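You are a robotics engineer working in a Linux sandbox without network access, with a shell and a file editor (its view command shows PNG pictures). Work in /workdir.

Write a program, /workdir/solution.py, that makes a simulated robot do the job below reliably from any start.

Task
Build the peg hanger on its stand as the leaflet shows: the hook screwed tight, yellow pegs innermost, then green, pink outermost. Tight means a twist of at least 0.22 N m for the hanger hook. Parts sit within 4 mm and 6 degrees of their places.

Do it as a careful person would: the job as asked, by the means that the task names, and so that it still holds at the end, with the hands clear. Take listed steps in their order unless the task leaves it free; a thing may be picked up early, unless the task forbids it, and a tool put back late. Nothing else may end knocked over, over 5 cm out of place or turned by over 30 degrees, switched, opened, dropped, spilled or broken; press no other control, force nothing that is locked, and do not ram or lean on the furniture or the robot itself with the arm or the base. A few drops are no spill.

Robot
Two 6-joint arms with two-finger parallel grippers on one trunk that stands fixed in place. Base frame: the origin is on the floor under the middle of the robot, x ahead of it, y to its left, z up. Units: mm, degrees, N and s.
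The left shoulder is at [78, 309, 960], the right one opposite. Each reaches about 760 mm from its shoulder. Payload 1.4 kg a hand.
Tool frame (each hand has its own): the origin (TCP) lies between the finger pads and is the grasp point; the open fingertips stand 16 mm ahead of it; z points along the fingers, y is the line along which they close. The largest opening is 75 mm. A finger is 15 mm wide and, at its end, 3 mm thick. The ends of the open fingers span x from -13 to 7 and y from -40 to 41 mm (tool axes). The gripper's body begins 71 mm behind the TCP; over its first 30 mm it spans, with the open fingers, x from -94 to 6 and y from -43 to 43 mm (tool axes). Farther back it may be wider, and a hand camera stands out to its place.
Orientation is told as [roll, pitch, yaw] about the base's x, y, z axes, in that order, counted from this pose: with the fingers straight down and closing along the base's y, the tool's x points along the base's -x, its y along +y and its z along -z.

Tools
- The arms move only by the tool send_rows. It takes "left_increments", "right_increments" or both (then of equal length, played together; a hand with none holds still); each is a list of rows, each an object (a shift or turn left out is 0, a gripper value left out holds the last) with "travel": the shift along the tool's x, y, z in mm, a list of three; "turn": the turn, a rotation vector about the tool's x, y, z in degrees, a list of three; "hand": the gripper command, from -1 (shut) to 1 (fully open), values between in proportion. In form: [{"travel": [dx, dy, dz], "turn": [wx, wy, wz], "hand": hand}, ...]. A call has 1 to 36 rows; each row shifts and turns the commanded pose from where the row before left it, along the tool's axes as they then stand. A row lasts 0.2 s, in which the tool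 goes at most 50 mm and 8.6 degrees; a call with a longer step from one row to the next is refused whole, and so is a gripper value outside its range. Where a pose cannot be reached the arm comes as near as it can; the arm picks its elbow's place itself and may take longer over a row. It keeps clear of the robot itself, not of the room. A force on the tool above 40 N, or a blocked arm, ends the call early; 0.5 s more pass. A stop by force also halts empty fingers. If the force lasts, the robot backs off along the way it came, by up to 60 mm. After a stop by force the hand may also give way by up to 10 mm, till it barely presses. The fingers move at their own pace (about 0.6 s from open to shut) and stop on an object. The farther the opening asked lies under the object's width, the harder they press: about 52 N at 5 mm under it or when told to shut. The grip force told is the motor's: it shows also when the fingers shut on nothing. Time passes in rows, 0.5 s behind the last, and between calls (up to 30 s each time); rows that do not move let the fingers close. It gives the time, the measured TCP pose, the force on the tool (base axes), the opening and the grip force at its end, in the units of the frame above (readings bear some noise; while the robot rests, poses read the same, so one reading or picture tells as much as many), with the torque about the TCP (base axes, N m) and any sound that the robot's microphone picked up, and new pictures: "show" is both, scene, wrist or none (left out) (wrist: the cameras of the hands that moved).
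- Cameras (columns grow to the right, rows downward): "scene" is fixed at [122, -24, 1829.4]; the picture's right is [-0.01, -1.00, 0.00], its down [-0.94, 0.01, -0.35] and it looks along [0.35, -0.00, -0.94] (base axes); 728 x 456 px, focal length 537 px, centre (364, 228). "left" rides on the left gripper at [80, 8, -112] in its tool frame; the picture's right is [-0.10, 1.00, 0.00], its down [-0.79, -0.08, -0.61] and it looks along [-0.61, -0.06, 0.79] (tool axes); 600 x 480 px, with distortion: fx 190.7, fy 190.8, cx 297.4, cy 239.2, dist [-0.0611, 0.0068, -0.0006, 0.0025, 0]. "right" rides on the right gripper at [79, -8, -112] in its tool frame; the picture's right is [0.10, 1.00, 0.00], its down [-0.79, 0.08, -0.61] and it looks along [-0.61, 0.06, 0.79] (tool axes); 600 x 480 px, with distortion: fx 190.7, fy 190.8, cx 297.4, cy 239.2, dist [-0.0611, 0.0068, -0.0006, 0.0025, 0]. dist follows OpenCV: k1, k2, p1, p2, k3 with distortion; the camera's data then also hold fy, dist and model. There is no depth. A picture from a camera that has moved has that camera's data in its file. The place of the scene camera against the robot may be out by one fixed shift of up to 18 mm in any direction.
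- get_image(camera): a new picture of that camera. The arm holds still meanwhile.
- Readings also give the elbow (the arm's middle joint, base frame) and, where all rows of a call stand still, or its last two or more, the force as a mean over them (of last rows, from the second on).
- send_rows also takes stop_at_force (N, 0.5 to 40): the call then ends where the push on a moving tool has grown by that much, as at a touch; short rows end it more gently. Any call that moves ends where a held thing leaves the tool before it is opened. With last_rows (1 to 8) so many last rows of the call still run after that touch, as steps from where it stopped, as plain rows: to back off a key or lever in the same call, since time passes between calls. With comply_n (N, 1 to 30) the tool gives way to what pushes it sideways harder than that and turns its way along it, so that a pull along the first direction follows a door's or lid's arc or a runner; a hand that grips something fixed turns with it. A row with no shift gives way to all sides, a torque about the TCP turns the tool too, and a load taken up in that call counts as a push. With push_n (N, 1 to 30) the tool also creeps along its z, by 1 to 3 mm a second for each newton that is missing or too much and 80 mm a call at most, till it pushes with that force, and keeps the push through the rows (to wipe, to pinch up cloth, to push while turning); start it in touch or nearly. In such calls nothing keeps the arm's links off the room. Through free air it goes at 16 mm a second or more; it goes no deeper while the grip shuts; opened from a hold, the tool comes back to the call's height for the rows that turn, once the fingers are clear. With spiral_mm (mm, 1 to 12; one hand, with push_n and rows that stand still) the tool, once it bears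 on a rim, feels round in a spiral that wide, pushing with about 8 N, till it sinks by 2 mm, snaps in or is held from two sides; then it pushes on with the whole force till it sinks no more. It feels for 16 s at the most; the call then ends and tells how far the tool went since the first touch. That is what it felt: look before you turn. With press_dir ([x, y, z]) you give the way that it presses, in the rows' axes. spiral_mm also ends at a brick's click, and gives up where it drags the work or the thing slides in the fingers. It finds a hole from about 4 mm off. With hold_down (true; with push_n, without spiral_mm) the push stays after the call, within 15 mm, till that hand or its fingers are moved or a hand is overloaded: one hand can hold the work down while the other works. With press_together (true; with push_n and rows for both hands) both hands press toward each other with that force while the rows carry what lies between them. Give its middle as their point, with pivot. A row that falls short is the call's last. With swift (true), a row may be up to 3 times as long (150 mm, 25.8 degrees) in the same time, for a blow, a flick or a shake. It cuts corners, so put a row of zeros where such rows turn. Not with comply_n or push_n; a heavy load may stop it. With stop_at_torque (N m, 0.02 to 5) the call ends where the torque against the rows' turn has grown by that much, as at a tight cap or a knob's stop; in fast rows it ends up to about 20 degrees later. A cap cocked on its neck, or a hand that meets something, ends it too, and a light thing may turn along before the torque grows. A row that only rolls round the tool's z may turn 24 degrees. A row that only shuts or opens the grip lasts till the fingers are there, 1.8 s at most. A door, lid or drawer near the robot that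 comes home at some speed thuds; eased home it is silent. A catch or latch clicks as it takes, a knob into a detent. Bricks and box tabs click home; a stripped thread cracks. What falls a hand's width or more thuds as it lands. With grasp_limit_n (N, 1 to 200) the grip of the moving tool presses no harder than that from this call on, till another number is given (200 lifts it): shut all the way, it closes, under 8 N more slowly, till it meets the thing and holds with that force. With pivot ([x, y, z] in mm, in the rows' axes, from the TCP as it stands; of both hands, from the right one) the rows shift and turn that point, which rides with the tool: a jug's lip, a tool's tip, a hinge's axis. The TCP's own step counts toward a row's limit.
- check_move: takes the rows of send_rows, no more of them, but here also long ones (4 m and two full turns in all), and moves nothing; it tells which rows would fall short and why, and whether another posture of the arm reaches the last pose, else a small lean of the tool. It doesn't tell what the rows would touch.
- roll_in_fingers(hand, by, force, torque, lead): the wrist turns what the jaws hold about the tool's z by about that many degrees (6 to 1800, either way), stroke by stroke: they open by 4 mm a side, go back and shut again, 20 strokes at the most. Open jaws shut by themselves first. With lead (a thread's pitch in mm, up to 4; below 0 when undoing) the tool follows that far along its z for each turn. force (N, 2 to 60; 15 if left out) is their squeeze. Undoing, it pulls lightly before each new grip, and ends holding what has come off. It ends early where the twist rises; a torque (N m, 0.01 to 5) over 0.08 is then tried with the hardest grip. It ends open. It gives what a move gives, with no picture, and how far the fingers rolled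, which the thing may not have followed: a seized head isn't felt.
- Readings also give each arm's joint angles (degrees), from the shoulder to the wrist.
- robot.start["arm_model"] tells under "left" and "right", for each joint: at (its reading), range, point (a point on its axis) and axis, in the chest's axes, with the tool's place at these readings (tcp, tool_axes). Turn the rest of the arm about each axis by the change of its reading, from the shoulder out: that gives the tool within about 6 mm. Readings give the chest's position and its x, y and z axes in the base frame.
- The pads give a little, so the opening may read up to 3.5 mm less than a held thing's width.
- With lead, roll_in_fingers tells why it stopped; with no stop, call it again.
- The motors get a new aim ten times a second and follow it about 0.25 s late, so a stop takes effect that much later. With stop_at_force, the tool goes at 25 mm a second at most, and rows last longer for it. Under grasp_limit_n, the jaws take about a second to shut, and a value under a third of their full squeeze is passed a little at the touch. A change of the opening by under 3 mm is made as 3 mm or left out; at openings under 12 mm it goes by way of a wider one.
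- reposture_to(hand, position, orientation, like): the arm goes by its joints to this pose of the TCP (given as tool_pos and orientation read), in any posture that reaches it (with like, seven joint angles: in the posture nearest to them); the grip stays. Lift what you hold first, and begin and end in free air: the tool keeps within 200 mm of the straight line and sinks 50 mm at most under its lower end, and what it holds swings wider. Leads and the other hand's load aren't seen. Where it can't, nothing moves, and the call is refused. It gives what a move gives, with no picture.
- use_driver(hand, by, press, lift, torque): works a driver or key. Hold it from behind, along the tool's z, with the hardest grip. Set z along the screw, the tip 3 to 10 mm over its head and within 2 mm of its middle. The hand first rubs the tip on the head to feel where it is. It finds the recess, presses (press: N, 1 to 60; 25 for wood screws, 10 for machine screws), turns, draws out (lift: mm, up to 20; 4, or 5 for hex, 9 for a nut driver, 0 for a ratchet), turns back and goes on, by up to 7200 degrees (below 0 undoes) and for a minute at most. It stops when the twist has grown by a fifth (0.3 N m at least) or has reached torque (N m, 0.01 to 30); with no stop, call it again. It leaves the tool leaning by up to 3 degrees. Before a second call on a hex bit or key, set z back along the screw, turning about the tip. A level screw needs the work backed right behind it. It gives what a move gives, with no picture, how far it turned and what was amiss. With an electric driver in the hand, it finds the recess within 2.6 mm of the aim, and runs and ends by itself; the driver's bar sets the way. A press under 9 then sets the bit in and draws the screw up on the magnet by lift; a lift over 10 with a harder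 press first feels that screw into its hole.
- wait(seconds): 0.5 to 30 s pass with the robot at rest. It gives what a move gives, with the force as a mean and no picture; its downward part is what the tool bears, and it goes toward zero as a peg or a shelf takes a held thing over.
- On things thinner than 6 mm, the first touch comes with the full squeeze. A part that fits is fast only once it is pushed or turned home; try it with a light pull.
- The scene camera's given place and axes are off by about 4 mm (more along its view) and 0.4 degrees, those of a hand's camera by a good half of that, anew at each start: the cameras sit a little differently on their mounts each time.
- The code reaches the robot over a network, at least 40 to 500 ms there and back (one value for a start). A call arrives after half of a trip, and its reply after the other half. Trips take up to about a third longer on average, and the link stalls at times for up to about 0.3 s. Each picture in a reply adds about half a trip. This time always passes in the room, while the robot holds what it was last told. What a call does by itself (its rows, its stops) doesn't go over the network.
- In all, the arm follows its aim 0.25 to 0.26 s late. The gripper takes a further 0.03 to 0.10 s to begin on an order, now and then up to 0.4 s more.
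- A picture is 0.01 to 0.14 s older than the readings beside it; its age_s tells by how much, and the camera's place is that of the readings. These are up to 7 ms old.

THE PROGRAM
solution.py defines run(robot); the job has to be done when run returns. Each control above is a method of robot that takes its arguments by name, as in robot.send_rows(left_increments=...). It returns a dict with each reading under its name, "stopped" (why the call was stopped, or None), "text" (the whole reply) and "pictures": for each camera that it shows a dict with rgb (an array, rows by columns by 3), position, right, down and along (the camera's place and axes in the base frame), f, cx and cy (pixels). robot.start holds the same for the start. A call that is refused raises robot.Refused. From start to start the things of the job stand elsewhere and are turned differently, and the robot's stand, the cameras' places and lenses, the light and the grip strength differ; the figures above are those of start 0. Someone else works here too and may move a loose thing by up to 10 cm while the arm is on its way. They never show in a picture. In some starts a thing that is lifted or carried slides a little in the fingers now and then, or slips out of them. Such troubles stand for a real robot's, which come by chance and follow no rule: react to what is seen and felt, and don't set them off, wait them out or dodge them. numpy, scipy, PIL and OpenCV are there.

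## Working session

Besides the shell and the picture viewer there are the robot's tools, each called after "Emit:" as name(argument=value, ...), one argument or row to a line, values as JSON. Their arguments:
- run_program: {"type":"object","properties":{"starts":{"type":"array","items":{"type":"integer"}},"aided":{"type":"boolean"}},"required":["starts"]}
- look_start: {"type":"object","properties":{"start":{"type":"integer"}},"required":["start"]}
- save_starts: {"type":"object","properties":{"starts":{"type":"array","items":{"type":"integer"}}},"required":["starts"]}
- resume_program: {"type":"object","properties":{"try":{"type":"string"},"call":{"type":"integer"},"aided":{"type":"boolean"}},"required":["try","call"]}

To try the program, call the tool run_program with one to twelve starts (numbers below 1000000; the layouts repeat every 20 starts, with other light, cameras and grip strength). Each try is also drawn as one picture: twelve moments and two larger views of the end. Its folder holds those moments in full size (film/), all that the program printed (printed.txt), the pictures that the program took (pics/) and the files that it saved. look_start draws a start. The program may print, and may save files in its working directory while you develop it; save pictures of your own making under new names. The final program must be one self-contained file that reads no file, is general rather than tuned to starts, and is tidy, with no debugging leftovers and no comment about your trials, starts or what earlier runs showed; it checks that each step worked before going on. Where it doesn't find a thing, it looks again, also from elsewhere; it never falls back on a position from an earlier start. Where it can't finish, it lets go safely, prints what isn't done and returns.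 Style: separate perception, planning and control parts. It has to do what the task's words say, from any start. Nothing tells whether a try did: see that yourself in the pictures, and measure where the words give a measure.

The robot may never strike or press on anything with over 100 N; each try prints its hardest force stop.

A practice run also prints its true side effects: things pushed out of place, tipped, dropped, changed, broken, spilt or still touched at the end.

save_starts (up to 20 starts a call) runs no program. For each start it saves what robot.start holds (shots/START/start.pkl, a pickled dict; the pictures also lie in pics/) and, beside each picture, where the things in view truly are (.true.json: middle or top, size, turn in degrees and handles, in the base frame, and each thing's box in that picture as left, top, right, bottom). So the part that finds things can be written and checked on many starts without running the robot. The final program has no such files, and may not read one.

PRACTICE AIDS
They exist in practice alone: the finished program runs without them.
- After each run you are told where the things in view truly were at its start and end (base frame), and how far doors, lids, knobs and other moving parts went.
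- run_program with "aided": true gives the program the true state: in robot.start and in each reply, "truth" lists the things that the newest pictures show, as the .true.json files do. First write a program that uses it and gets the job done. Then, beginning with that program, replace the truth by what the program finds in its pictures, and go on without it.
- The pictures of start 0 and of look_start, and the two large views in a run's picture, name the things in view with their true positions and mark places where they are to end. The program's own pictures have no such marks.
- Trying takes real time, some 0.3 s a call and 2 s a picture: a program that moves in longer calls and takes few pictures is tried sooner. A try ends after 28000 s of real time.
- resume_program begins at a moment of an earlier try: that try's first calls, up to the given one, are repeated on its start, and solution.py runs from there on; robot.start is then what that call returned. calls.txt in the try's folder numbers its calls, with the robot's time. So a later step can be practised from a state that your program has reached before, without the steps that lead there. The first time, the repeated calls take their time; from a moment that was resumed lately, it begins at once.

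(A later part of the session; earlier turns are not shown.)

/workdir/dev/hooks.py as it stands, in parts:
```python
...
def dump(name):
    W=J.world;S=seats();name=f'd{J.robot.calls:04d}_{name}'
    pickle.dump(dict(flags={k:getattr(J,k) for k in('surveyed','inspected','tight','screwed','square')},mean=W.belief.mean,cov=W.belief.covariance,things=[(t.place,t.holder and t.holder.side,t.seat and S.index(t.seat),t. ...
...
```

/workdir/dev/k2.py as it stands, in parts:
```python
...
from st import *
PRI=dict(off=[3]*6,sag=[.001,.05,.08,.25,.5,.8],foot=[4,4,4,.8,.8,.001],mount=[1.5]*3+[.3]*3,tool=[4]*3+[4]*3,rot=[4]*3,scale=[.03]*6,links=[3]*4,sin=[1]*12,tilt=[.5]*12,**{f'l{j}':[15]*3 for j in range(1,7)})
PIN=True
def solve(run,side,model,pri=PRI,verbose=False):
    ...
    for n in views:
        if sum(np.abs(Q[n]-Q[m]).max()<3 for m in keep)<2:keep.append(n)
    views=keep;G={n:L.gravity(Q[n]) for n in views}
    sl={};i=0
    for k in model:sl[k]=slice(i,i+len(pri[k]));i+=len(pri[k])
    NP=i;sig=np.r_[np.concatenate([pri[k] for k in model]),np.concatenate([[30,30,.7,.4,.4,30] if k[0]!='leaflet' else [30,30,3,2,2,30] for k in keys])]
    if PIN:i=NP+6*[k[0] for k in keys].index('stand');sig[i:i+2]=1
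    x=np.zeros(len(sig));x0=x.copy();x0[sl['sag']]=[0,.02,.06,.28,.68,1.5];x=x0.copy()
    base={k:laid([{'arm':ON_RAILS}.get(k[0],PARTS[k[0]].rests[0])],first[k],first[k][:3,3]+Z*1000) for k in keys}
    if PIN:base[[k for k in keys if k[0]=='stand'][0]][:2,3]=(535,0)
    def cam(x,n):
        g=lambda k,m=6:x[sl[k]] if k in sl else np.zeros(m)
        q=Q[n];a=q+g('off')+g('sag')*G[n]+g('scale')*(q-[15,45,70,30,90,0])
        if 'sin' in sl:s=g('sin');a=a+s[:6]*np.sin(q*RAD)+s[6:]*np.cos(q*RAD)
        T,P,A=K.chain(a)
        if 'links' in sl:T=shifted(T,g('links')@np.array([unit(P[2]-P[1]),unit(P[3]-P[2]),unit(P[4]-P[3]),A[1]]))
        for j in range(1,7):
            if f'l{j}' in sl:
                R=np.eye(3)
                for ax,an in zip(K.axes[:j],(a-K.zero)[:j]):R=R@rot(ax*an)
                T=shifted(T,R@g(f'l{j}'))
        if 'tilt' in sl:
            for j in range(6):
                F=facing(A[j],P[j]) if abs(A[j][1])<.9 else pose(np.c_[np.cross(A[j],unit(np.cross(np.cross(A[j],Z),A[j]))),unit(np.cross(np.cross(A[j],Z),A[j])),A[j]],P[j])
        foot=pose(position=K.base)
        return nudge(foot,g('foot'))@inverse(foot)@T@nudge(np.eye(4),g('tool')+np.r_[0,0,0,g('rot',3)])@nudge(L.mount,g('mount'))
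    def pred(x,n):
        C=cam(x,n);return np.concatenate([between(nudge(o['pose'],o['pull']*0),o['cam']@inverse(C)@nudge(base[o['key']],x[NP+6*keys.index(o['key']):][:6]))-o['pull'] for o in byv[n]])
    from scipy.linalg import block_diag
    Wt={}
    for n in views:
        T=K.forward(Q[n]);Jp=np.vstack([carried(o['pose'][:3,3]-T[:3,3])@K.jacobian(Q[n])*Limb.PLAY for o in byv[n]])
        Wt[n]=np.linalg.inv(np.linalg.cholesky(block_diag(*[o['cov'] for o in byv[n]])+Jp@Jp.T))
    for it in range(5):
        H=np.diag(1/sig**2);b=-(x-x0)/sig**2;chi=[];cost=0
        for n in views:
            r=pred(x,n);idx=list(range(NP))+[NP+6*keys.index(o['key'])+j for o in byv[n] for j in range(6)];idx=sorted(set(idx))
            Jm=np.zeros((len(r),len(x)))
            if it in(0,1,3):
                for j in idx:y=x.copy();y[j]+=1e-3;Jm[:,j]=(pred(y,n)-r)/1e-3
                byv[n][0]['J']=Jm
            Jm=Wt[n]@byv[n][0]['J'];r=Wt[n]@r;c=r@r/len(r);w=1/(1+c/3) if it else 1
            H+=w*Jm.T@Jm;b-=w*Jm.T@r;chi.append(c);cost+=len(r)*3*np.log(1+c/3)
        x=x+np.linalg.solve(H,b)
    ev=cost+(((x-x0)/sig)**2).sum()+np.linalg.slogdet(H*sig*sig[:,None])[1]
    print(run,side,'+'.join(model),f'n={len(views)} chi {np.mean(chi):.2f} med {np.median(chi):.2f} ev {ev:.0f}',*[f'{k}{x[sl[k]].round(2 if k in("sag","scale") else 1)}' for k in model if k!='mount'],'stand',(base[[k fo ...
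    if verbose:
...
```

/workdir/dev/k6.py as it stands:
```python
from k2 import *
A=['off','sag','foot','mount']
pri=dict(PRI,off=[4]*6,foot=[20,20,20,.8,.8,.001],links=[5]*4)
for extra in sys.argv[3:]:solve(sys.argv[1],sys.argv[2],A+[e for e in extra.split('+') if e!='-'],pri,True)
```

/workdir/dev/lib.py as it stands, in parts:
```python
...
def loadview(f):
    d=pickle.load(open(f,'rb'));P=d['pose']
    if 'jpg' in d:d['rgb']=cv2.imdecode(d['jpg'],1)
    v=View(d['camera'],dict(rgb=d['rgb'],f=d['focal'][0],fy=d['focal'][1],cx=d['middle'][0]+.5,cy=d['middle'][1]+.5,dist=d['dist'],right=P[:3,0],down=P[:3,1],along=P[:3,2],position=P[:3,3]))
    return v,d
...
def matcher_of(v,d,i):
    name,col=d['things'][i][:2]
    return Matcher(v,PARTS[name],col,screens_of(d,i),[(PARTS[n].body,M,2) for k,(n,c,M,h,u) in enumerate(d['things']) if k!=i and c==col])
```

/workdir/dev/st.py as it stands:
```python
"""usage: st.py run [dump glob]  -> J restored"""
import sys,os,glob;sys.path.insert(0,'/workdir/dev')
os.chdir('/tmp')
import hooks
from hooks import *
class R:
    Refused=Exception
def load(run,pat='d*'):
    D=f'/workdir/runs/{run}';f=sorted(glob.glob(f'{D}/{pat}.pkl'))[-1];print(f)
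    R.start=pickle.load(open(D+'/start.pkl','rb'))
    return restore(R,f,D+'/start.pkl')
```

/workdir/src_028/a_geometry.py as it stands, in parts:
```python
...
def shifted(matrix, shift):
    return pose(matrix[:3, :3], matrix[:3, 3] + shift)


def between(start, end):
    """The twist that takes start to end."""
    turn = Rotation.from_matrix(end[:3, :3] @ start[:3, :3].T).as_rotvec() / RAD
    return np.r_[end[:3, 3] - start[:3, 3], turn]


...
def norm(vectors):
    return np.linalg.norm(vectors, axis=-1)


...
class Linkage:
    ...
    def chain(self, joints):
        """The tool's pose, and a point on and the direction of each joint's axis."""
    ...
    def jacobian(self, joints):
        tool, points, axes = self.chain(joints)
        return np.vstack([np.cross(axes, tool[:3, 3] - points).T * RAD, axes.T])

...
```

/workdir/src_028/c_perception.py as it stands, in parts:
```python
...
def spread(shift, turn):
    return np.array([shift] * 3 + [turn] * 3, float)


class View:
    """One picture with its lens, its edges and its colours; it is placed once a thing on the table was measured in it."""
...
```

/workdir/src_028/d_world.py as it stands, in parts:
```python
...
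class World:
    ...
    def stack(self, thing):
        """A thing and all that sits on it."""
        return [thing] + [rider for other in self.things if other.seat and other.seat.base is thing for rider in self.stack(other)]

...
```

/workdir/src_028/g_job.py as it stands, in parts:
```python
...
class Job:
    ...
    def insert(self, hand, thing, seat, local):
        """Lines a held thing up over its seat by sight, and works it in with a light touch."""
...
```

```bash
cd /workdir/dev; (for a in "028_start68 left" "028_start73 left" "028_start58 left"; do python3 k6.py $a - ; done > /tmp/o1 2>&1 & for a in "026_start47 left" "027_start63 left" "028_start73 right"; do python3 k6.py $a - ; done > /tmp/o2 2>&1; wait); cat /tmp/o1 /tmp/o2 | python3 -c "
import sys,re
for l in sys.stdin:
    m=re.match(r'\d+ \[\s*(-?\d+)\.\s+(-?\d+)\.\s+(-?\d+)\.',l)
    if not m or int(m[2])>61:print(l.rstrip()[:200])
"
```

```text
028_start68 left off+sag+foot+mount n=96 chi 0.70 med 0.41 ev 1510 off[ 0.2 -0.2 -0.2 -0.2  0.8  5.3] sag[0.   0.04 0.09 0.35 0.97 1.43] foot[ 0.5  1.8  0.8 -0.1 -0.5 -0. ] stand [535.   0. 740.]
11 [  5.  65.  47.  34.  82. -16.] 0.7 leaflet[ 1.1 -3.1 -0.5] stand[-0.5  1.7  1.7] hub[-0.7 -0.6  1. ] hook[ 0.2 -0.4  0.3]
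12 [  5.  77.  35.  34.  82. -15.] 0.4 leaflet[ 0.7 -2.1 -0.2] hub[0.  0.1 0.3] hook[-0.1 -0.1  0.4]
13 [  5.  77.  34.  35.  82. -15.] 1.2 leaflet[ 1.  -1.5  0.3] hub[0.2 0.6 0.7] hook[0.1 0.4 0.7]
15 [  5.  68.  43.  36.  82. -15.] 1.0 leaflet[ 0.9 -2.9 -1.2] stand[ 0.9 -7.7 -3.1] hook[-0.2 -0.5 -0.3]
78 [ -9.  64.  54.  46.  52. -69.] 0.9 stand[-0.4  6.1  0.6] hook[-0.5  0.3  0.2]
79 [ -9.  64.  53.  46.  52. -69.] 1.4 stand[-0.1  3.9  0.9] hook[0.1 0.1 0.8]
168 [ 55.  64.  63. -15. 112.   4.] 0.3 leaflet[-5.9  0.2  1.3] rack[-0.2 -0.5 -0.1]
169 [ 55.  64.  63. -16. 112.   4.] 0.5 leaflet[-12.2   1.    2.3] rack[-1.1 -0.9 -0.5]
213 [54. 63. 60. -9. 81. -9.] 0.2 leaflet[-4.1  3.3  2.4] rack[-0.1 -0.2 -0.1]
214 [ 53.  64.  60. -10.  81.  -9.] 0.2 leaflet[-5.4  2.9  2.9] rack[-0.4 -0.7 -0. ]
028_start73 left off+sag+foot+mount n=85 chi 0.47 med 0.32 ev 1128 off[-1.   0.5 -0.3  3.6 -0.9 -0.6] sag[0.   0.04 0.13 0.3  1.06 1.6 ] foot[10.9 -6.1  1.4  0.  -0.6  0. ] stand [535.   0. 740.]
12 [ 6. 70. 47. 25. 93.  4.] 0.9 leaflet[-1.1 -0.9  0.3] hub[-2.   0.1  0.4]
13 [ 6. 70. 48. 23. 93.  4.] 0.5 leaflet[-1.6 -2.5  0.7] hub[-1.  -1.8  0.5]
16 [ 6. 62. 55. 25. 93.  4.] 0.4 leaflet[-0.2 -1.9 -0.9] arm[-0.7 -1.3 -0.2]
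164 [ 56.  62.  61. -11. 114.  13.] 0.2 leaflet[ 0.9 -2.4 -0.1] rack[-1.1 -1.1 -0. ]
165 [ 56.  62.  62. -11. 114.  13.] 0.1 leaflet[ 0.3 -1.1 -0.5] rack[-0.4 -0.5 -0.3]
214 [ 59.  62.  62. -13. 103.   7.] 0.1 leaflet[-1.5  0.9 -0.5] rack[ 0.   0.2 -0.4]
028_start58 left off+sag+foot+mount n=99 chi 0.73 med 0.35 ev 1278 off[-0.5  1.  -0.7 -3.8 -1.3  0.9] sag[0.   0.02 0.14 0.27 0.98 1.53] foot[-15.9   1.6   4.7   0.1  -1.1   0. ] stand [535.   0. 740.
12 [  7.  65.  57.  33. 101.  17.] 0.8 leaflet[ 4.3 -4.7  1.1] hub[-0.1 -0.7  0.3] hook[ 3.9  0.6 -0.9] arm[-0.6 -1.3  1.2]
13 [  7.  66.  56.  33. 101.  17.] 0.5 hub[ 0.  -0.1  0.2] hook[ 4.6  1.6 -1.1] arm[-0.3 -0.2  0.4] arm[-0.2 -0.2  0.3]
63 [ 17.  62.  64.  57. 111. -93.] 2.4 leaflet[ 19.9 -63.2  -7.9] hook[ 0.2 -0.6  0.1] arm[-0.4 -0.5 -0.1]
80 [  3.  65.  55.   4. 109.  10.] 4.8 leaflet[ 54.4 -35.1  45.1] hook[ 0.2 -0.7  0.4]
81 [  2.  80.  36.   8. 107.   9.] 4.1 hook[-4.3 -2.4  0.7]
82 [  2.  82.  33.  10. 107.   9.] 6.4 hook[-6.3 -2.4  0.9]
83 [  2.  68.  53.   4. 107.   9.] 8.2 leaflet[ 63.3 -54.1  46. ]
174 [ 54.  65.  59. -10. 112.  10.] 0.2 leaflet[-2.  -1.4  0.5] rack[-0.8 -0.5 -0.2]
175 [ 54.  66.  59. -11. 112.  10.] 0.2 leaflet[-3.9 -1.5  0.8] rack[-0.9 -0.9 -0.3]
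222 [ 57.  65.  61. -13. 100.   3.] 0.1 leaflet[-1.6  1.7  1.3] rack[0.4 0.2 0. ]
223 [ 57.  66.  61. -14. 100.   4.] 0.1 leaflet[-3.6  1.3  1.4] rack[ 0.2 -0.2 -0. ]
026_start47 left off+sag+foot+mount n=112 chi 3.39 med 1.02 ev 3178 off[-2.3  1.3 -1.3  7.9 -1.4  0.6] sag[ 0.   -0.01  0.13  0.42  0.84  1.79] foot[21.5 -7.6  0.1  0.5 -0.3  0. ] stand [535.  -0. 740
11 [ 18.  68.  50.  28. 123.  47.] 4.6 hub[-4.5  0.3  0.6] hook[-3.7  1.3  0.3] arm[-4.   5.4  0.1]
12 [ 18.  69.  49.  28. 123.  47.] 5.2 hub[-4.9  0.1 -0.2] hook[-4.8  0.6 -0.5] arm[-4.1  6.6 -0.6]
14 [ 19.  64.  50.  35. 123.  48.] 4.0 arm[-4.9  4.6 -2.5] arm[-3.6  2.5 -2.3]
84 [  3.  69.  51.  -3.  70. -14.] 3.2 hook[-4.1 -1.1  0.3]
85 [  3.  69.  52.  -5.  70. -14.] 4.8 hook[-4.  -0.4  0.4]
027_start63 left off+sag+foot+mount n=93 chi 1.06 med 0.32 ev 1467 off[ 1.2  0.4 -1.8 -4.2  1.3  2.4] sag[0.   0.01 0.15 0.34 0.92 1.4 ] foot[-20.    8.2   4.4  -0.1   0.2  -0. ] stand [535.  -0. 740.
11 [ 13.  70.  54.  21. 111.  22.] 18.6 leaflet[ -6.2 -23.    5.4] hub[-1.1 -1.4  0.6] arm[-0.5  0.7 -0.1]
12 [ 13.  71.  52.  21. 112.  23.] 1.1 hub[-1.1 -1.4 -0.2] arm[-0.8  0.5 -0.2]
13 [ 14.  62.  61.  23. 112.  23.] 0.5 leaflet[ 3.1 -1.8 -0.9] arm[-0.7  0.6  0.1]
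62 [-11.  64.  59.  62.  68.  86.] 0.2 hook[-0.3 -1.1 -0.2] arm[-0.3 -0.5  0.1]
79 [  7.  67.  55.   2. 121.  15.] 0.2 hook[ 0.1 -1.7  0.3]
80 [  5.  82.  34.   7. 119.  14.] 13.5 hook[-7.5 -1.3  1.5]
81 [  2.  66.  57.  -0. 102.   4.] 3.6 leaflet[ 1.1  8.1 27.5] hook[-1.  -1.2  1. ]
82 [  1.  79.  40.   3. 101.   4.] 4.5 hook[-4.1 -2.6  1.4]
83 [  1.  79.  41.   1. 102.   4.] 5.6 hook[-5.  -1.6  1.4]
85 [  2.  66.  59.  -3. 102.   4.] 0.9 leaflet[-0.6  3.5  6.4]
186 [ 53.  68.  56.  -8. 110.   6.] 1.3 leaflet[-33.3  10.1   9. ] rack[-0.4 -0.3 -0.3]
187 [ 53.  69.  56.  -9. 110.   6.] 2.4 leaflet[-53.9  16.   14. ] rack[-0.9 -0.5 -0.4]
189 [ 53.  62.  46.   9. 110.   6.] 0.1 leaflet[ 1.  -0.3 -1.9] rack[-0.3  0.4 -0.6]
231 [ 56.  67.  58. -10.  98.   1.] 0.3 leaflet[-1.1  2.8 -0.8] rack[ 0.3  1.1 -1.3]
232 [ 55.  68.  58. -11.  97.   1.] 0.3 leaflet[-2.8  1.6  0.3] rack[ 1.2  0.9 -0.5]
028_start73 right off+sag+foot+mount n=115 chi 0.69 med 0.36 ev 1202 off[-0.4  0.3  0.3  5.   0.6 -1.9] sag[0.   0.05 0.07 0.28 0.95 1.56] foot[20.9  6.1 -6.2 -0.1 -1.3 -0. ] stand [535.  -0. 740.]
59 [ 56.  68.  46.  29.  72. -23.] 0.2 hook[-0.5 -0.2 -1.2] arm[-0.5 -0.6 -0.6]
60 [ 56.  68.  46.  28.  72. -23.] 0.1 hook[ 0.1 -1.  -0.1] arm[ 0.1 -0.8 -0.1]
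```

```bash
cd /workdir/dev; python3 - <<'E'
s=open('k2.py').read()
s=s.replace("        T,P,A=K.chain(a)\n","""        if 'lin' in sl:
            Jq=K.jacobian(a if 'at' in sl else q);Jq=np.r_[Jq[:3]/RAD/1000,Jq[3:]*(1+g('w',1)[0])];lam=abs(g('damp',1)[0])
            a=a+Jq.T@np.linalg.solve(Jq@Jq.T+lam*1e-4*np.eye(6),np.r_[g('lin')/1000,0,0,0])/RAD
        T,P,A=K.chain(a)
""")
s=s.replace("tilt=[.5]*12,","tilt=[.5]*12,lin=[20]*3,damp=[5],at=[1],w=[.5],")
s=s.replace("    base={k:","    if 'damp' in sl:x[sl['damp']]=.5\n    base={k:")
s=s.replace("for it in range(5):","for it in range(7):").replace("if it in(0,1,3):","if it in(0,1,2,4):")
open('k2.py','w').write(s)
E
cat > k5.py <<'E'
from k2 import *
A=['off','sag','foot','mount']
for extra in sys.argv[3:]:
    f=4 if 'lin' in extra else 20
    pri=dict(PRI,off=[4]*6,foot=[f,f,f,.8,.8,.001],links=[5]*4)
    solve(sys.argv[1],sys.argv[2],A+[e for e in extra.split('+') if e!='-'],pri)
E
(timeout 570 python3 k5.py 028_start67 left lin lin+damp lin+at lin+links > /tmp/o1 2>&1 &  (timeout 570 python3 k5.py 027_start63 left - lin lin+damp;python3 k5.py 026_start47 left lin lin+damp) > /tmp/o2 2>&1; wait); cat /tmp/o1 /tmp/o2 | cut -c1-290
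```

```text
028_start67 left off+sag+foot+mount+lin n=68 chi 0.74 med 0.35 ev 985 off[-0.9  0.6  0.3  7.7 -1.3  0.5] sag[0.   0.03 0.08 0.24 0.89 1.44] foot[-0.8  0.4  5.3  0.4 -0.8  0. ] lin[36.1 -1.6 -7.4] stand [535.   0. 739.]
028_start67 left off+sag+foot+mount+lin+damp n=68 chi 1.05 med 0.65 ev 1255 off[-0.9  0.6  0.3  7.7 -1.3  0.5] sag[0.   0.02 0.08 0.23 0.85 1.44] foot[-0.7  0.3  5.5  0.4 -0.7  0. ] lin[36.1 -1.4 -7.6] damp[-12.6] stand [535.   0. 739.]
028_start67 left off+sag+foot+mount+lin+at n=68 chi 0.75 med 0.36 ev 992 off[-0.9  0.2  0.2  7.7 -1.4  0.6] sag[0.   0.02 0.06 0.21 0.9  1.54] foot[-0.5  0.2  4.9  0.6 -0.1  0. ] lin[34.6 -0.9 -7. ] at[0.] stand [535.   0. 739.]
028_start67 left off+sag+foot+mount+lin+links n=68 chi 0.73 med 0.36 ev 995 off[-0.9  0.6  0.3  7.7 -1.2  0.4] sag[0.   0.03 0.08 0.19 0.89 1.39] foot[-0.4  0.1  4.7  0.4 -0.7  0. ] lin[36.4  0.2 -6.7] links[-0.   0.1 -0.5 -1.9] stand [535.   0. 739.]
027_start63 left off+sag+foot+mount n=93 chi 1.06 med 0.32 ev 1467 off[ 1.2  0.4 -1.8 -4.2  1.3  2.4] sag[0.   0.01 0.15 0.34 0.92 1.4 ] foot[-20.    8.2   4.4  -0.1   0.2  -0. ] stand [535.  -0. 740.]
027_start63 left off+sag+foot+mount+lin n=93 chi 0.78 med 0.27 ev 1360 off[ 0.3 -0.2 -0.8 -4.4  1.4  2.5] sag[0.   0.04 0.07 0.32 0.9  1.47] foot[-0.3  0.6  1.9 -0.1  0.  -0. ] lin[-21.7  -1.2   1.1] stand [535.  -0. 740.]
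027_start63 left off+sag+foot+mount+lin+damp n=93 chi 0.77 med 0.27 ev 1361 off[ 0.2 -0.2 -0.8 -4.3  1.4  2.5] sag[0.   0.04 0.06 0.32 0.9  1.47] foot[ 2.1 -0.8  0.5 -0.1 -0.  -0. ] lin[-25.1  -1.1   2.5] damp[-1.4] stand [535.   0. 740.]
026_start47 left off+sag+foot+mount+lin n=112 chi 2.97 med 0.69 ev 2667 off[-0.9  0.6  0.6  7.3 -1.4  0.7] sag[0.   0.02 0.03 0.45 0.9  1.86] foot[-0.7  0.1  4.2  0.4 -0.7  0. ] lin[34.4 -0.9 -4.1] stand [535.  -0. 740.]
026_start47 left off+sag+foot+mount+lin+damp n=112 chi 2.96 med 0.68 ev 2651 off[-1.2  0.5  1.   7.1 -1.4  0.6] sag[0.   0.02 0.01 0.47 0.92 1.87] foot[-0.5  0.1  0.2  0.4 -0.7  0. ] lin[34.2 -3.4  0.4] damp[3.5] stand [535.  -0. 740.]
```

```bash
cd /workdir/dev; sed -i "s/lam=abs(g('damp',1)\[0\])/lam=LAM[0]/; s/^PIN=True/PIN=True;LAM=[0.]/" k2.py; python3 - <<'E'
s=open('k2.py').read()
s=s.replace("np.r_[g('lin')/1000,0,0,0]","np.r_[(g('lin')+rot(-q[0]*Z)@g('rad',3))/1000,0,0,0]").replace("lin=[20]*3,","lin=[20]*3,rad=[10]*3,")
open('k2.py','w').write(s)
E
cat > k7.py <<'E'
from k2 import *
A=['off','sag','foot','mount','lin']
pri=dict(PRI,off=[4]*6,foot=[2,2,2,.8,.8,.001])
for lam in (0,1,3,10,30):
    LAM[0]=lam;print(lam,end=' ');solve(sys.argv[1],'left',A,pri)
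LAM[0]=0;solve(sys.argv[1],'left',A+['rad'],pri)
E
(timeout 570 python3 k7.py 028_start67 > /tmp/o1 2>&1 &  (timeout 570 python3 k7.py 027_start63; python3 k7.py 028_start58) > /tmp/o2 2>&1; wait); cat /tmp/o1 /tmp/o2 | cut -c1-290
```

```text
0 028_start67 left off+sag+foot+mount+lin n=68 chi 0.75 med 0.35 ev 985 off[-0.8  0.5  0.4  7.7 -1.2  0.5] sag[0.   0.03 0.07 0.24 0.87 1.42] foot[-0.3  0.1  2.   0.4 -0.8  0. ] lin[36.1 -0.8 -4.8] stand [535.   0. 739.]
1 028_start67 left off+sag+foot+mount+lin n=68 chi 0.75 med 0.35 ev 986 off[-0.8  0.5  0.4  7.7 -1.2  0.5] sag[0.   0.03 0.07 0.24 0.86 1.42] foot[-0.1  0.   2.1  0.4 -0.8  0. ] lin[36.1 -0.6 -5.1] stand [535.   0. 739.]
3 028_start67 left off+sag+foot+mount+lin n=68 chi 0.76 med 0.37 ev 990 off[-0.8  0.4  0.5  7.7 -1.2  0.5] sag[0.   0.03 0.06 0.24 0.84 1.42] foot[ 0.3 -0.3  2.3  0.4 -0.7  0. ] lin[36.  -0.4 -5.6] stand [535.   0. 739.]
10 028_start67 left off+sag+foot+mount+lin n=68 chi 0.80 med 0.37 ev 1007 off[-0.9  0.2  0.7  7.7 -1.3  0.6] sag[0.   0.03 0.04 0.24 0.8  1.41] foot[ 2.  -1.3  2.9  0.5 -0.7  0. ] lin[34.5  0.  -7.3] stand [534.   0. 739.]
30 028_start67 left off+sag+foot+mount+lin n=68 chi 0.90 med 0.40 ev 1052 off[-1.3 -0.   0.8  7.9 -1.3  0.6] sag[0.   0.03 0.02 0.23 0.75 1.42] foot[ 5.6 -3.5  3.5  0.5 -0.6  0. ] lin[ 29.1  -0.8 -10.2] stand [534.   1. 739.]
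028_start67 left off+sag+foot+mount+lin+rad n=68 chi 0.73 med 0.35 ev 988 off[-0.8  0.6  0.2  7.7 -1.2  0.4] sag[0.   0.02 0.08 0.2  0.82 1.39] foot[ 0.2 -0.2  1.7  0.5 -0.7  0. ] lin[37.1  1.3 -3.6] rad[-1.1 -1.9 -0.9] stand [535.   0. 739.]
0 027_start63 left off+sag+foot+mount+lin n=93 chi 0.78 med 0.28 ev 1359 off[ 0.3 -0.2 -0.8 -4.4  1.4  2.5] sag[0.   0.04 0.07 0.31 0.91 1.47] foot[-0.2  0.2  0.6 -0.1  0.  -0. ] lin[-21.7  -0.9   2.4] stand [535.  -0. 740.]
1 027_start63 left off+sag+foot+mount+lin n=93 chi 0.80 med 0.32 ev 1387 off[ 0.2  0.  -1.2 -4.3  1.4  2.4] sag[0.   0.03 0.09 0.32 0.88 1.45] foot[-1.   0.8 -0.5 -0.1  0.  -0. ] lin[-22.   -1.8   4.3] stand [535.  -0. 740.]
3 027_start63 left off+sag+foot+mount+lin n=93 chi 1.01 med 0.33 ev 1538 off[ 3.1  0.2 -1.5 -4.3  1.2  2.5] sag[0.   0.01 0.13 0.44 1.04 1.35] foot[-12.5   7.5  -1.   -0.1   0.3  -0. ] lin[ 7.  14.8  5.9] stand [538.  -2. 740.]
10 027_start63 left off+sag+foot+mount+lin n=93 chi 0.87 med 0.32 ev 1524 off[ 2.8 -0.1 -1.  -4.4  1.3  2.5] sag[0.   0.02 0.08 0.42 1.04 1.39] foot[-16.3  10.   -1.1  -0.    0.3  -0. ] lin[11.8  8.7  5.7] stand [539.  -2. 740.]
30 027_start63 left off+sag+foot+mount+lin n=93 chi 0.86 med 0.30 ev 1501 off[ 2.3 -0.2 -0.8 -4.5  1.3  2.5] sag[0.   0.03 0.06 0.39 1.   1.43] foot[-15.7   9.7  -0.7  -0.    0.3  -0. ] lin[9.5 4.7 5.3] stand [539.  -2. 740.]
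027_start63 left off+sag+foot+mount+lin+rad n=93 chi 0.77 med 0.28 ev 1363 off[ 0.5  0.  -1.1 -4.3  1.4  2.5] sag[0.   0.03 0.08 0.32 0.89 1.48] foot[-1.1  0.8  0.5 -0.1  0.1 -0. ] lin[-19.   -1.5   2.2] rad[-2.   0.6  0.6] stand [535.  -0. 740.]
0 028_start58 left off+sag+foot+mount+lin n=99 chi 0.64 med 0.34 ev 1237 off[-0.7  0.5 -0.1 -3.9 -1.3  0.9] sag[0.   0.04 0.11 0.27 0.98 1.54] foot[ 0.3 -0.2 -0.7  0.1 -1.   0. ] lin[-15.2   0.    5. ] stand [535.   0. 740.]
1 028_start58 left off+sag+foot+mount+lin n=99 chi 0.64 med 0.34 ev 1236 off[-0.9  0.5 -0.1 -3.9 -1.3  0.9] sag[0.   0.04 0.11 0.27 0.99 1.55] foot[ 0.9 -0.6 -0.7  0.2 -1.   0. ] lin[-17.5  -1.5   4.8] stand [535.   0. 740.]
3 028_start58 left off+sag+foot+mount+lin n=99 chi 0.74 med 0.35 ev 1303 off[ 0.8  1.  -0.6 -3.8 -1.3  0.9] sag[0.   0.02 0.14 0.26 0.99 1.53] foot[-5.4  3.1  0.5  0.1 -1.  -0. ] lin[-2.1  8.7  4.3] stand [536.  -1. 740.]
10 028_start58 left off+sag+foot+mount+lin n=99 chi 0.69 med 0.35 ev 1314 off[ 1.   0.7 -0.4 -3.9 -1.3  0.9] sag[0.   0.03 0.12 0.26 1.03 1.54] foot[-9.7  5.8  0.5  0.1 -1.  -0. ] lin[5.3 6.7 4.2] stand [537.  -1. 740.]
30 028_start58 left off+sag+foot+mount+lin n=99 chi 0.68 med 0.34 ev 1311 off[ 0.6  0.5 -0.1 -3.9 -1.3  0.9] sag[0.   0.04 0.1  0.27 1.01 1.54] foot[-10.3   6.2   1.4   0.2  -1.   -0. ] lin[4.9 2.4 2.7] stand [537.  -2. 740.]
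028_start58 left off+sag+foot+mount+lin+rad n=99 chi 0.63 med 0.34 ev 1242 off[-0.9  0.6 -0.3 -3.9 -1.3  0.9] sag[0.   0.03 0.11 0.27 0.97 1.53] foot[-0.8  0.4 -0.6  0.2 -1.   0. ] lin[-13.9  -2.2   4.1] rad[-1.3 -0.7  1. ] stand [535.  -0. 740.]
```

```bash
cd /workdir; sed -n 1,100p src/a_geometry.py; python3 - <<'E'
import pickle
s=pickle.load(open('/workdir/runs/028_start67/start.pkl','rb'));print(s['arm_model']['left']['range'])
E
cat dev/ed.py; python3 dev/fq.py 4 240,200,360,380 028_start67:87:hook 028_start67:94:hook 028_start67:93:hook 028_start67:103:hook
```

```text
"""Builds the peg hanger on its stand: hub, four arms, hook, then the pegs by colour.

Lengths are in mm and angles in degrees.  A pose is a 4 x 4 matrix.  A twist is a shift
and a rotation vector, both along the outer frame's axes and about the body's own origin.
"""
import collections
import functools
import itertools
from dataclasses import dataclass, field

import cv2
import numpy as np
from scipy.spatial import ConvexHull, cKDTree
from scipy.spatial.transform import Rotation

# ======================================================================================
# Geometry
# ======================================================================================

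X, Y, Z = np.eye(3)
RAD = np.pi / 180


def rot(vector):
    return Rotation.from_rotvec(np.asarray(vector, float) * RAD).as_matrix()


def pose(rotation=np.eye(3), position=(0, 0, 0)):
    matrix = np.eye(4)
    matrix[:3, :3], matrix[:3, 3] = rotation, position
    return matrix


def at(x=0.0, y=0.0, z=0.0, yaw=0.0):
    return pose(rot(yaw * Z), (x, y, z))


def inverse(matrix):
    return pose(matrix[:3, :3].T, -matrix[:3, :3].T @ matrix[:3, 3])


def apply(matrix, points):
    return points @ matrix[:3, :3].T + matrix[:3, 3]


def nudge(matrix, twist):
    return pose(rot(twist[3:]) @ matrix[:3, :3], matrix[:3, 3] + twist[:3])


def shifted(matrix, shift):
    return pose(matrix[:3, :3], matrix[:3, 3] + shift)


def between(start, end):
    """The twist that takes start to end."""
    turn = Rotation.from_matrix(end[:3, :3] @ start[:3, :3].T).as_rotvec() / RAD
    return np.r_[end[:3, 3] - start[:3, 3], turn]


def carried(offset):
    """Maps a body's twist to the twist of a point fixed to it at this offset."""
    matrix = np.eye(6)
    matrix[:3, 3:] = np.cross(np.eye(3), offset).T * RAD
    return matrix


def turned(matrix):
    """Maps a twist along a frame's own axes to the outer axes."""
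    return np.kron(np.eye(2), matrix[:3, :3])


def norm(vectors):
    return np.linalg.norm(vectors, axis=-1)


def unit(vectors):
    return vectors / np.maximum(norm(vectors), 1e-9)[..., None]


def facing(direction, position=(0, 0, 0)):
    """A pose whose z axis is the given direction."""
    z = unit(np.asarray(direction, float))
    x = unit(np.cross(Y if abs(z[1]) < 0.9 else X, z))
    return pose(np.c_[x, np.cross(z, x), z], position)


def nearest_rotation(matrix):
    u, _, vt = np.linalg.svd(matrix)
    return u @ vt


def yaw_of(matrix):
    return np.arctan2(matrix[1, 0] - matrix[0, 1], matrix[0, 0] + matrix[1, 1]) / RAD


def swung(matrix, centre, angle):
    """The pose turned about an upright axis."""
    return at(*centre, angle) @ at(*-centre) @ matrix


[[-148.0, 173.0], [-88.0, 118.0], [0.0, 0.0], [2.0, 175.0], [-88.0, 88.0], [2.0, 178.0], [-118.0, 118.0]]
def sub(f,a,b):
    f='/workdir/src/'+[x for x in __import__('os').listdir('/workdir/src') if x.startswith(f)][0]
    s=open(f).read();assert s.count(a)==1,(f,a,s.count(a));open(f,'w').write(s.replace(a,b))
def between_(f,a,b,new):
    f='/workdir/src/'+[x for x in __import__('os').listdir('/workdir/src') if x.startswith(f)][0]
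    s=open(f).read();assert s.count(a)==1,(f,a,s.count(a));i=s.index(a);j=s.index(b,i+1) if b else len(s);open(f,'w').write(s[:i]+new+s[j:])
028_start67:87:hook 0.6 mask 0.92 [ 0.24 -0.6  -0.25 -0.62  0.5  -6.27]
028_start67:94:hook 0.45 mask 0.8 [ 9.16  2.38 -1.67 -0.66  1.51  3.61]
028_start67:93:hook 0.61 mask 0.95 [ 0.5  -0.31 -0.33 -0.44 -0.2  -6.15]
028_start67:103:hook 0.61 mask 0.85 [ 0.22 -0.16 -0.09 -0.07 -0.05 -0.49]
```

View /workdir/v/a.png

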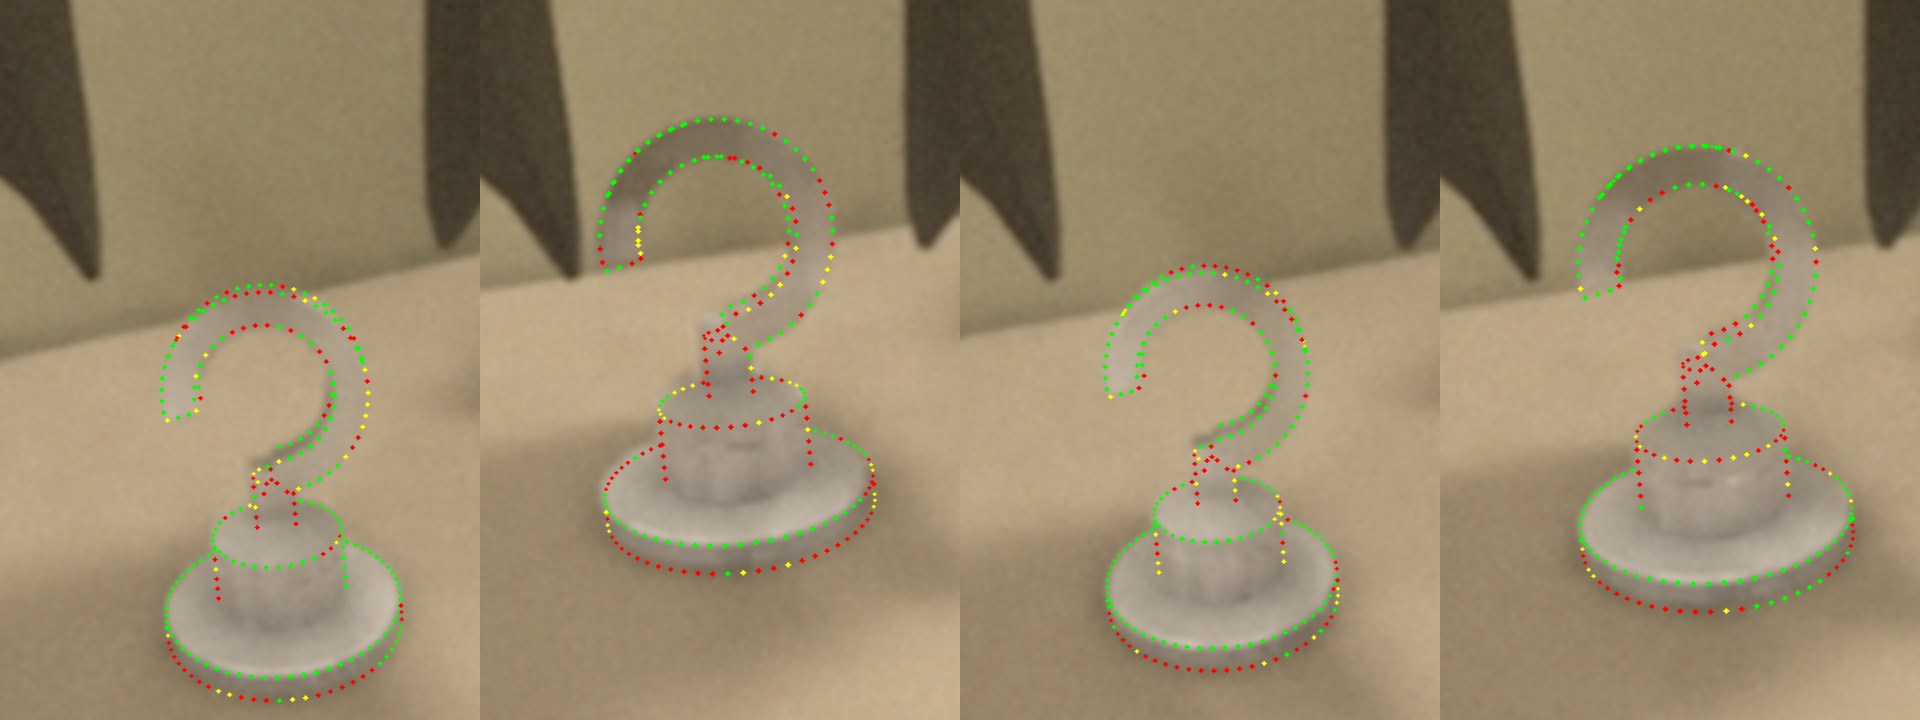

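```bash
cd /workdir; cat > dev/m1.py <<'E'
"""benchmark of edge settings"""
import sys;sys.path.insert(0,'/workdir/dev')
import lib,random
from lib import *
K,S,LO,HI=[float(x) for x in sys.argv[1].split(',')]
def init(self,camera,picture,old=View.__init__):
    old(self,camera,picture)
    grey=self.image.mean(2,keepdims=True);ch=self.image-grey
    self.image=self.image+(K-1)*(cv2.GaussianBlur(ch,(0,0),S) if S else ch)
    sm=cv2.GaussianBlur(self.image,(0,0),.9)
    gx, gy = cv2.Sobel(sm, cv2.CV_32F, 1, 0), cv2.Sobel(sm, cv2.CV_32F, 0, 1)
    channel = (gx * gx + gy * gy).argmax(2)[..., None]
    gx, gy = (np.take_along_axis(g, channel, 2)[..., 0] for g in (gx, gy))
    edges = cv2.Canny(gx.astype(np.int16), gy.astype(np.int16), LO, HI, L2gradient=True) > 0
    angle = np.arctan2(gy, gx)
    self.edge_distance=np.stack([cv2.distanceTransform((~edges | (np.abs(np.sin(angle - k * np.pi / 8)) > 0.36)).astype(np.uint8),cv2.DIST_L2, 3) for k in range(8)])
View.__init__=init
try:S_=pickle.load(open('/tmp/m1.pkl','rb'))
except Exception:
    random.seed(0);S_=[]
    for f in sorted(glob.glob('runs/028_start*/v*.pkl')):
        d=pickle.load(open(f,'rb'))
        if d['camera']=='scene':continue
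        for i,(n,c,M,h,u) in enumerate(d['things']):
            if u and n in('hook','hub','arm','peg','stand'):
                dist=norm(M[:3,3]-d['pose'][:3,3]);S_.append((f,i,n+('H' if h else 'T' if M[2,3]<790 else 'S')+('far' if dist>260 else '')))
    random.shuffle(S_);cnt=collections.Counter();out=[]
    for s in S_:
        cnt[s[2]]+=1
        if cnt[s[2]]<=(60 if s[2].startswith('hook') else 25):out.append(s)
    S_=sorted(out);pickle.dump(S_,open('/tmp/m1.pkl','wb'))
R=collections.defaultdict(list);rng=np.random.default_rng(1)
for f,i,k in S_:
    v,d=loadview(f);m=matcher_of(v,d,i);M=d['things'][i][2];cov=np.diag(spread(1.2,1.5)**2)
    a=m.fit(M,cov);ang=rng.uniform(0,360);b=m.fit(shifted(M,rot(ang*Z)@X*rng.uniform(12,40)),np.diag(spread(3,4)**2))
    if a:R[k].append((a.quality,b.quality if b and b.seen>.45 and norm(between(b.pose,M)[:3])>6 else np.nan,norm(between(a.pose,M)[:3])))
print(sys.argv[1])
for k in sorted(R):
    r=np.array(R[k]);print(f'  {k:10s} n={len(r):3d} pos',np.percentile(r[:,0],[2,10,50]).round(2),'neg',np.nanpercentile(r[:,1],[50,90,100]).round(2),'d',np.median(r[:,2]).round(2))
E
time python3 dev/m1.py 1,0,22,40 > /tmp/a0; (python3 dev/m1.py 2.5,0.7,22,40 > /tmp/a1 & python3 dev/m1.py 3.5,1,24,44 > /tmp/a2; wait); paste /tmp/a0 <(cut -c19- /tmp/a1) <(cut -c19- /tmp/a2)
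```

```text
1,0,22,40		
  armH       n= 25 pos [0.6  0.72 0.83] neg [0.14 0.45 0.63] d 0.14	 pos [0.5  0.73 0.83] neg [0.15 0.49 0.6 ] d 0.19	 pos [0.56 0.72 0.83] neg [0.18 0.46 0.68] d 0.17
  armS       n= 25 pos [0.77 0.78 0.89] neg [0.32 0.62 0.92] d 0.46	 pos [0.76 0.8  0.9 ] neg [0.35 0.59 0.91] d 0.37	 pos [0.73 0.77 0.89] neg [0.35 0.6  0.9 ] d 0.37
  armSfar    n= 23 pos [0.45 0.61 0.78] neg [0.46 0.76 0.87] d 0.36	 pos [0.47 0.54 0.73] neg [0.3  0.75 0.86] d 0.41	 pos [0.46 0.57 0.72] neg [0.32 0.78 0.82] d 0.41
  armT       n= 24 pos [0.78 0.79 0.85] neg [0.26 0.51 0.53] d 0.3	 pos [0.61 0.77 0.84] neg [0.28 0.48 0.57] d 0.28	 pos [0.62 0.74 0.84] neg [0.27 0.45 0.48] d 0.28
  armTfar    n= 21 pos [0.55 0.61 0.77] neg [0.46 0.75 0.84] d 0.49	 pos [0.47 0.61 0.76] neg [0.41 0.77 0.89] d 0.56	 pos [0.46 0.59 0.75] neg [0.41 0.71 0.83] d 0.72
  hookH      n= 60 pos [0.59 0.6  0.69] neg [0.16 0.31 0.42] d 0.32	 pos [0.59 0.62 0.7 ] neg [0.17 0.33 0.46] d 0.27	 pos [0.58 0.61 0.69] neg [0.18 0.3  0.39] d 0.29
  hookS      n= 60 pos [0.61 0.66 0.71] neg [0.22 0.36 0.49] d 0.28	 pos [0.62 0.66 0.71] neg [0.24 0.42 0.48] d 0.27	 pos [0.62 0.66 0.7 ] neg [0.22 0.38 0.48] d 0.21
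  hookSfar   n= 60 pos [0.57 0.61 0.72] neg [0.29 0.5  0.74] d 0.65	 pos [0.59 0.61 0.72] neg [0.29 0.56 0.75] d 0.64	 pos [0.59 0.6  0.72] neg [0.29 0.55 0.74] d 0.64
  hookT      n= 51 pos [0.54 0.57 0.64] neg [0.28 0.46 0.67] d 0.44	 pos [0.57 0.6  0.7 ] neg [0.3  0.5  0.66] d 0.47	 pos [0.55 0.61 0.72] neg [0.24 0.45 0.73] d 0.42
  hookTfar   n= 55 pos [0.5  0.59 0.75] neg [0.45 0.73 0.78] d 0.7	 pos [0.52 0.58 0.77] neg [0.44 0.72 0.77] d 0.63	 pos [0.5  0.59 0.76] neg [0.45 0.69 0.76] d 0.64
  hubH       n= 25 pos [0.7  0.77 0.85] neg [0.19 0.48 0.51] d 0.15	 pos [0.71 0.79 0.85] neg [0.23 0.43 0.51] d 0.15	 pos [0.7  0.78 0.85] neg [0.22 0.4  0.51] d 0.16
  hubS       n= 24 pos [0.56 0.65 0.8 ] neg [0.16 0.37 0.39] d 0.45	 pos [0.53 0.7  0.83] neg [0.16 0.33 0.45] d 0.49	 pos [0.52 0.71 0.84] neg [0.19 0.33 0.35] d 0.5
  hubSfar    n= 24 pos [0.59 0.7  0.74] neg [0.26 0.35 0.37] d 0.42	 pos [0.59 0.67 0.74] neg [0.28 0.39 0.39] d 0.41	 pos [0.58 0.67 0.72] neg [0.28 0.42 0.52] d 0.4
  hubT       n= 25 pos [0.57 0.63 0.75] neg [0.25 0.34 0.55] d 0.27	 pos [0.69 0.72 0.8 ] neg [0.25 0.41 0.45] d 0.28	 pos [0.68 0.71 0.8 ] neg [0.26 0.4  0.69] d 0.25
  hubTfar    n= 23 pos [0.52 0.61 0.74] neg [0.36 0.8  0.85] d 0.5	 pos [0.53 0.61 0.76] neg [0.36 0.79 0.86] d 0.49	 pos [0.53 0.62 0.76] neg [0.33 0.81 0.84] d 0.44
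  pegH       n= 25 pos [0.6  0.66 0.73] neg [0.13 0.39 0.57] d 0.63	 pos [0.63 0.68 0.72] neg [0.11 0.5  0.53] d 0.64	 pos [0.59 0.67 0.72] neg [0.1  0.56 0.72] d 0.67
  pegS       n= 18 pos [0.56 0.6  0.68] neg [0.53 0.62 0.7 ] d 0.61	 pos [0.57 0.63 0.78] neg [0.31 0.63 0.65] d 0.61	 pos [0.57 0.61 0.77] neg [0.34 0.66 0.67] d 0.59
  pegSfar    n= 15 pos [0.49 0.53 0.65] neg [0.48 0.69 0.74] d 0.35	 pos [0.47 0.48 0.62] neg [0.49 0.66 0.72] d 0.4	 pos [0.46 0.46 0.56] neg [0.48 0.65 0.72] d 0.47
  standT     n= 20 pos [0.71 0.78 0.81] neg [0.11 0.19 0.55] d 0.4	 pos [0.74 0.82 0.86] neg [0.1  0.27 0.49] d 0.43	 pos [0.73 0.8  0.86] neg [0.1  0.41 0.58] d 0.48
  standTfar  n= 19 pos [0.76 0.8  0.86] neg [0.24 0.64 0.77] d 0.49	 pos [0.75 0.8  0.87] neg [0.34 0.64 0.71] d 0.49	 pos [0.74 0.77 0.86] neg [0.26 0.67 0.77] d 0.5
real	1m35.420s
user	1m34.126s
sys	0m1.294s
```

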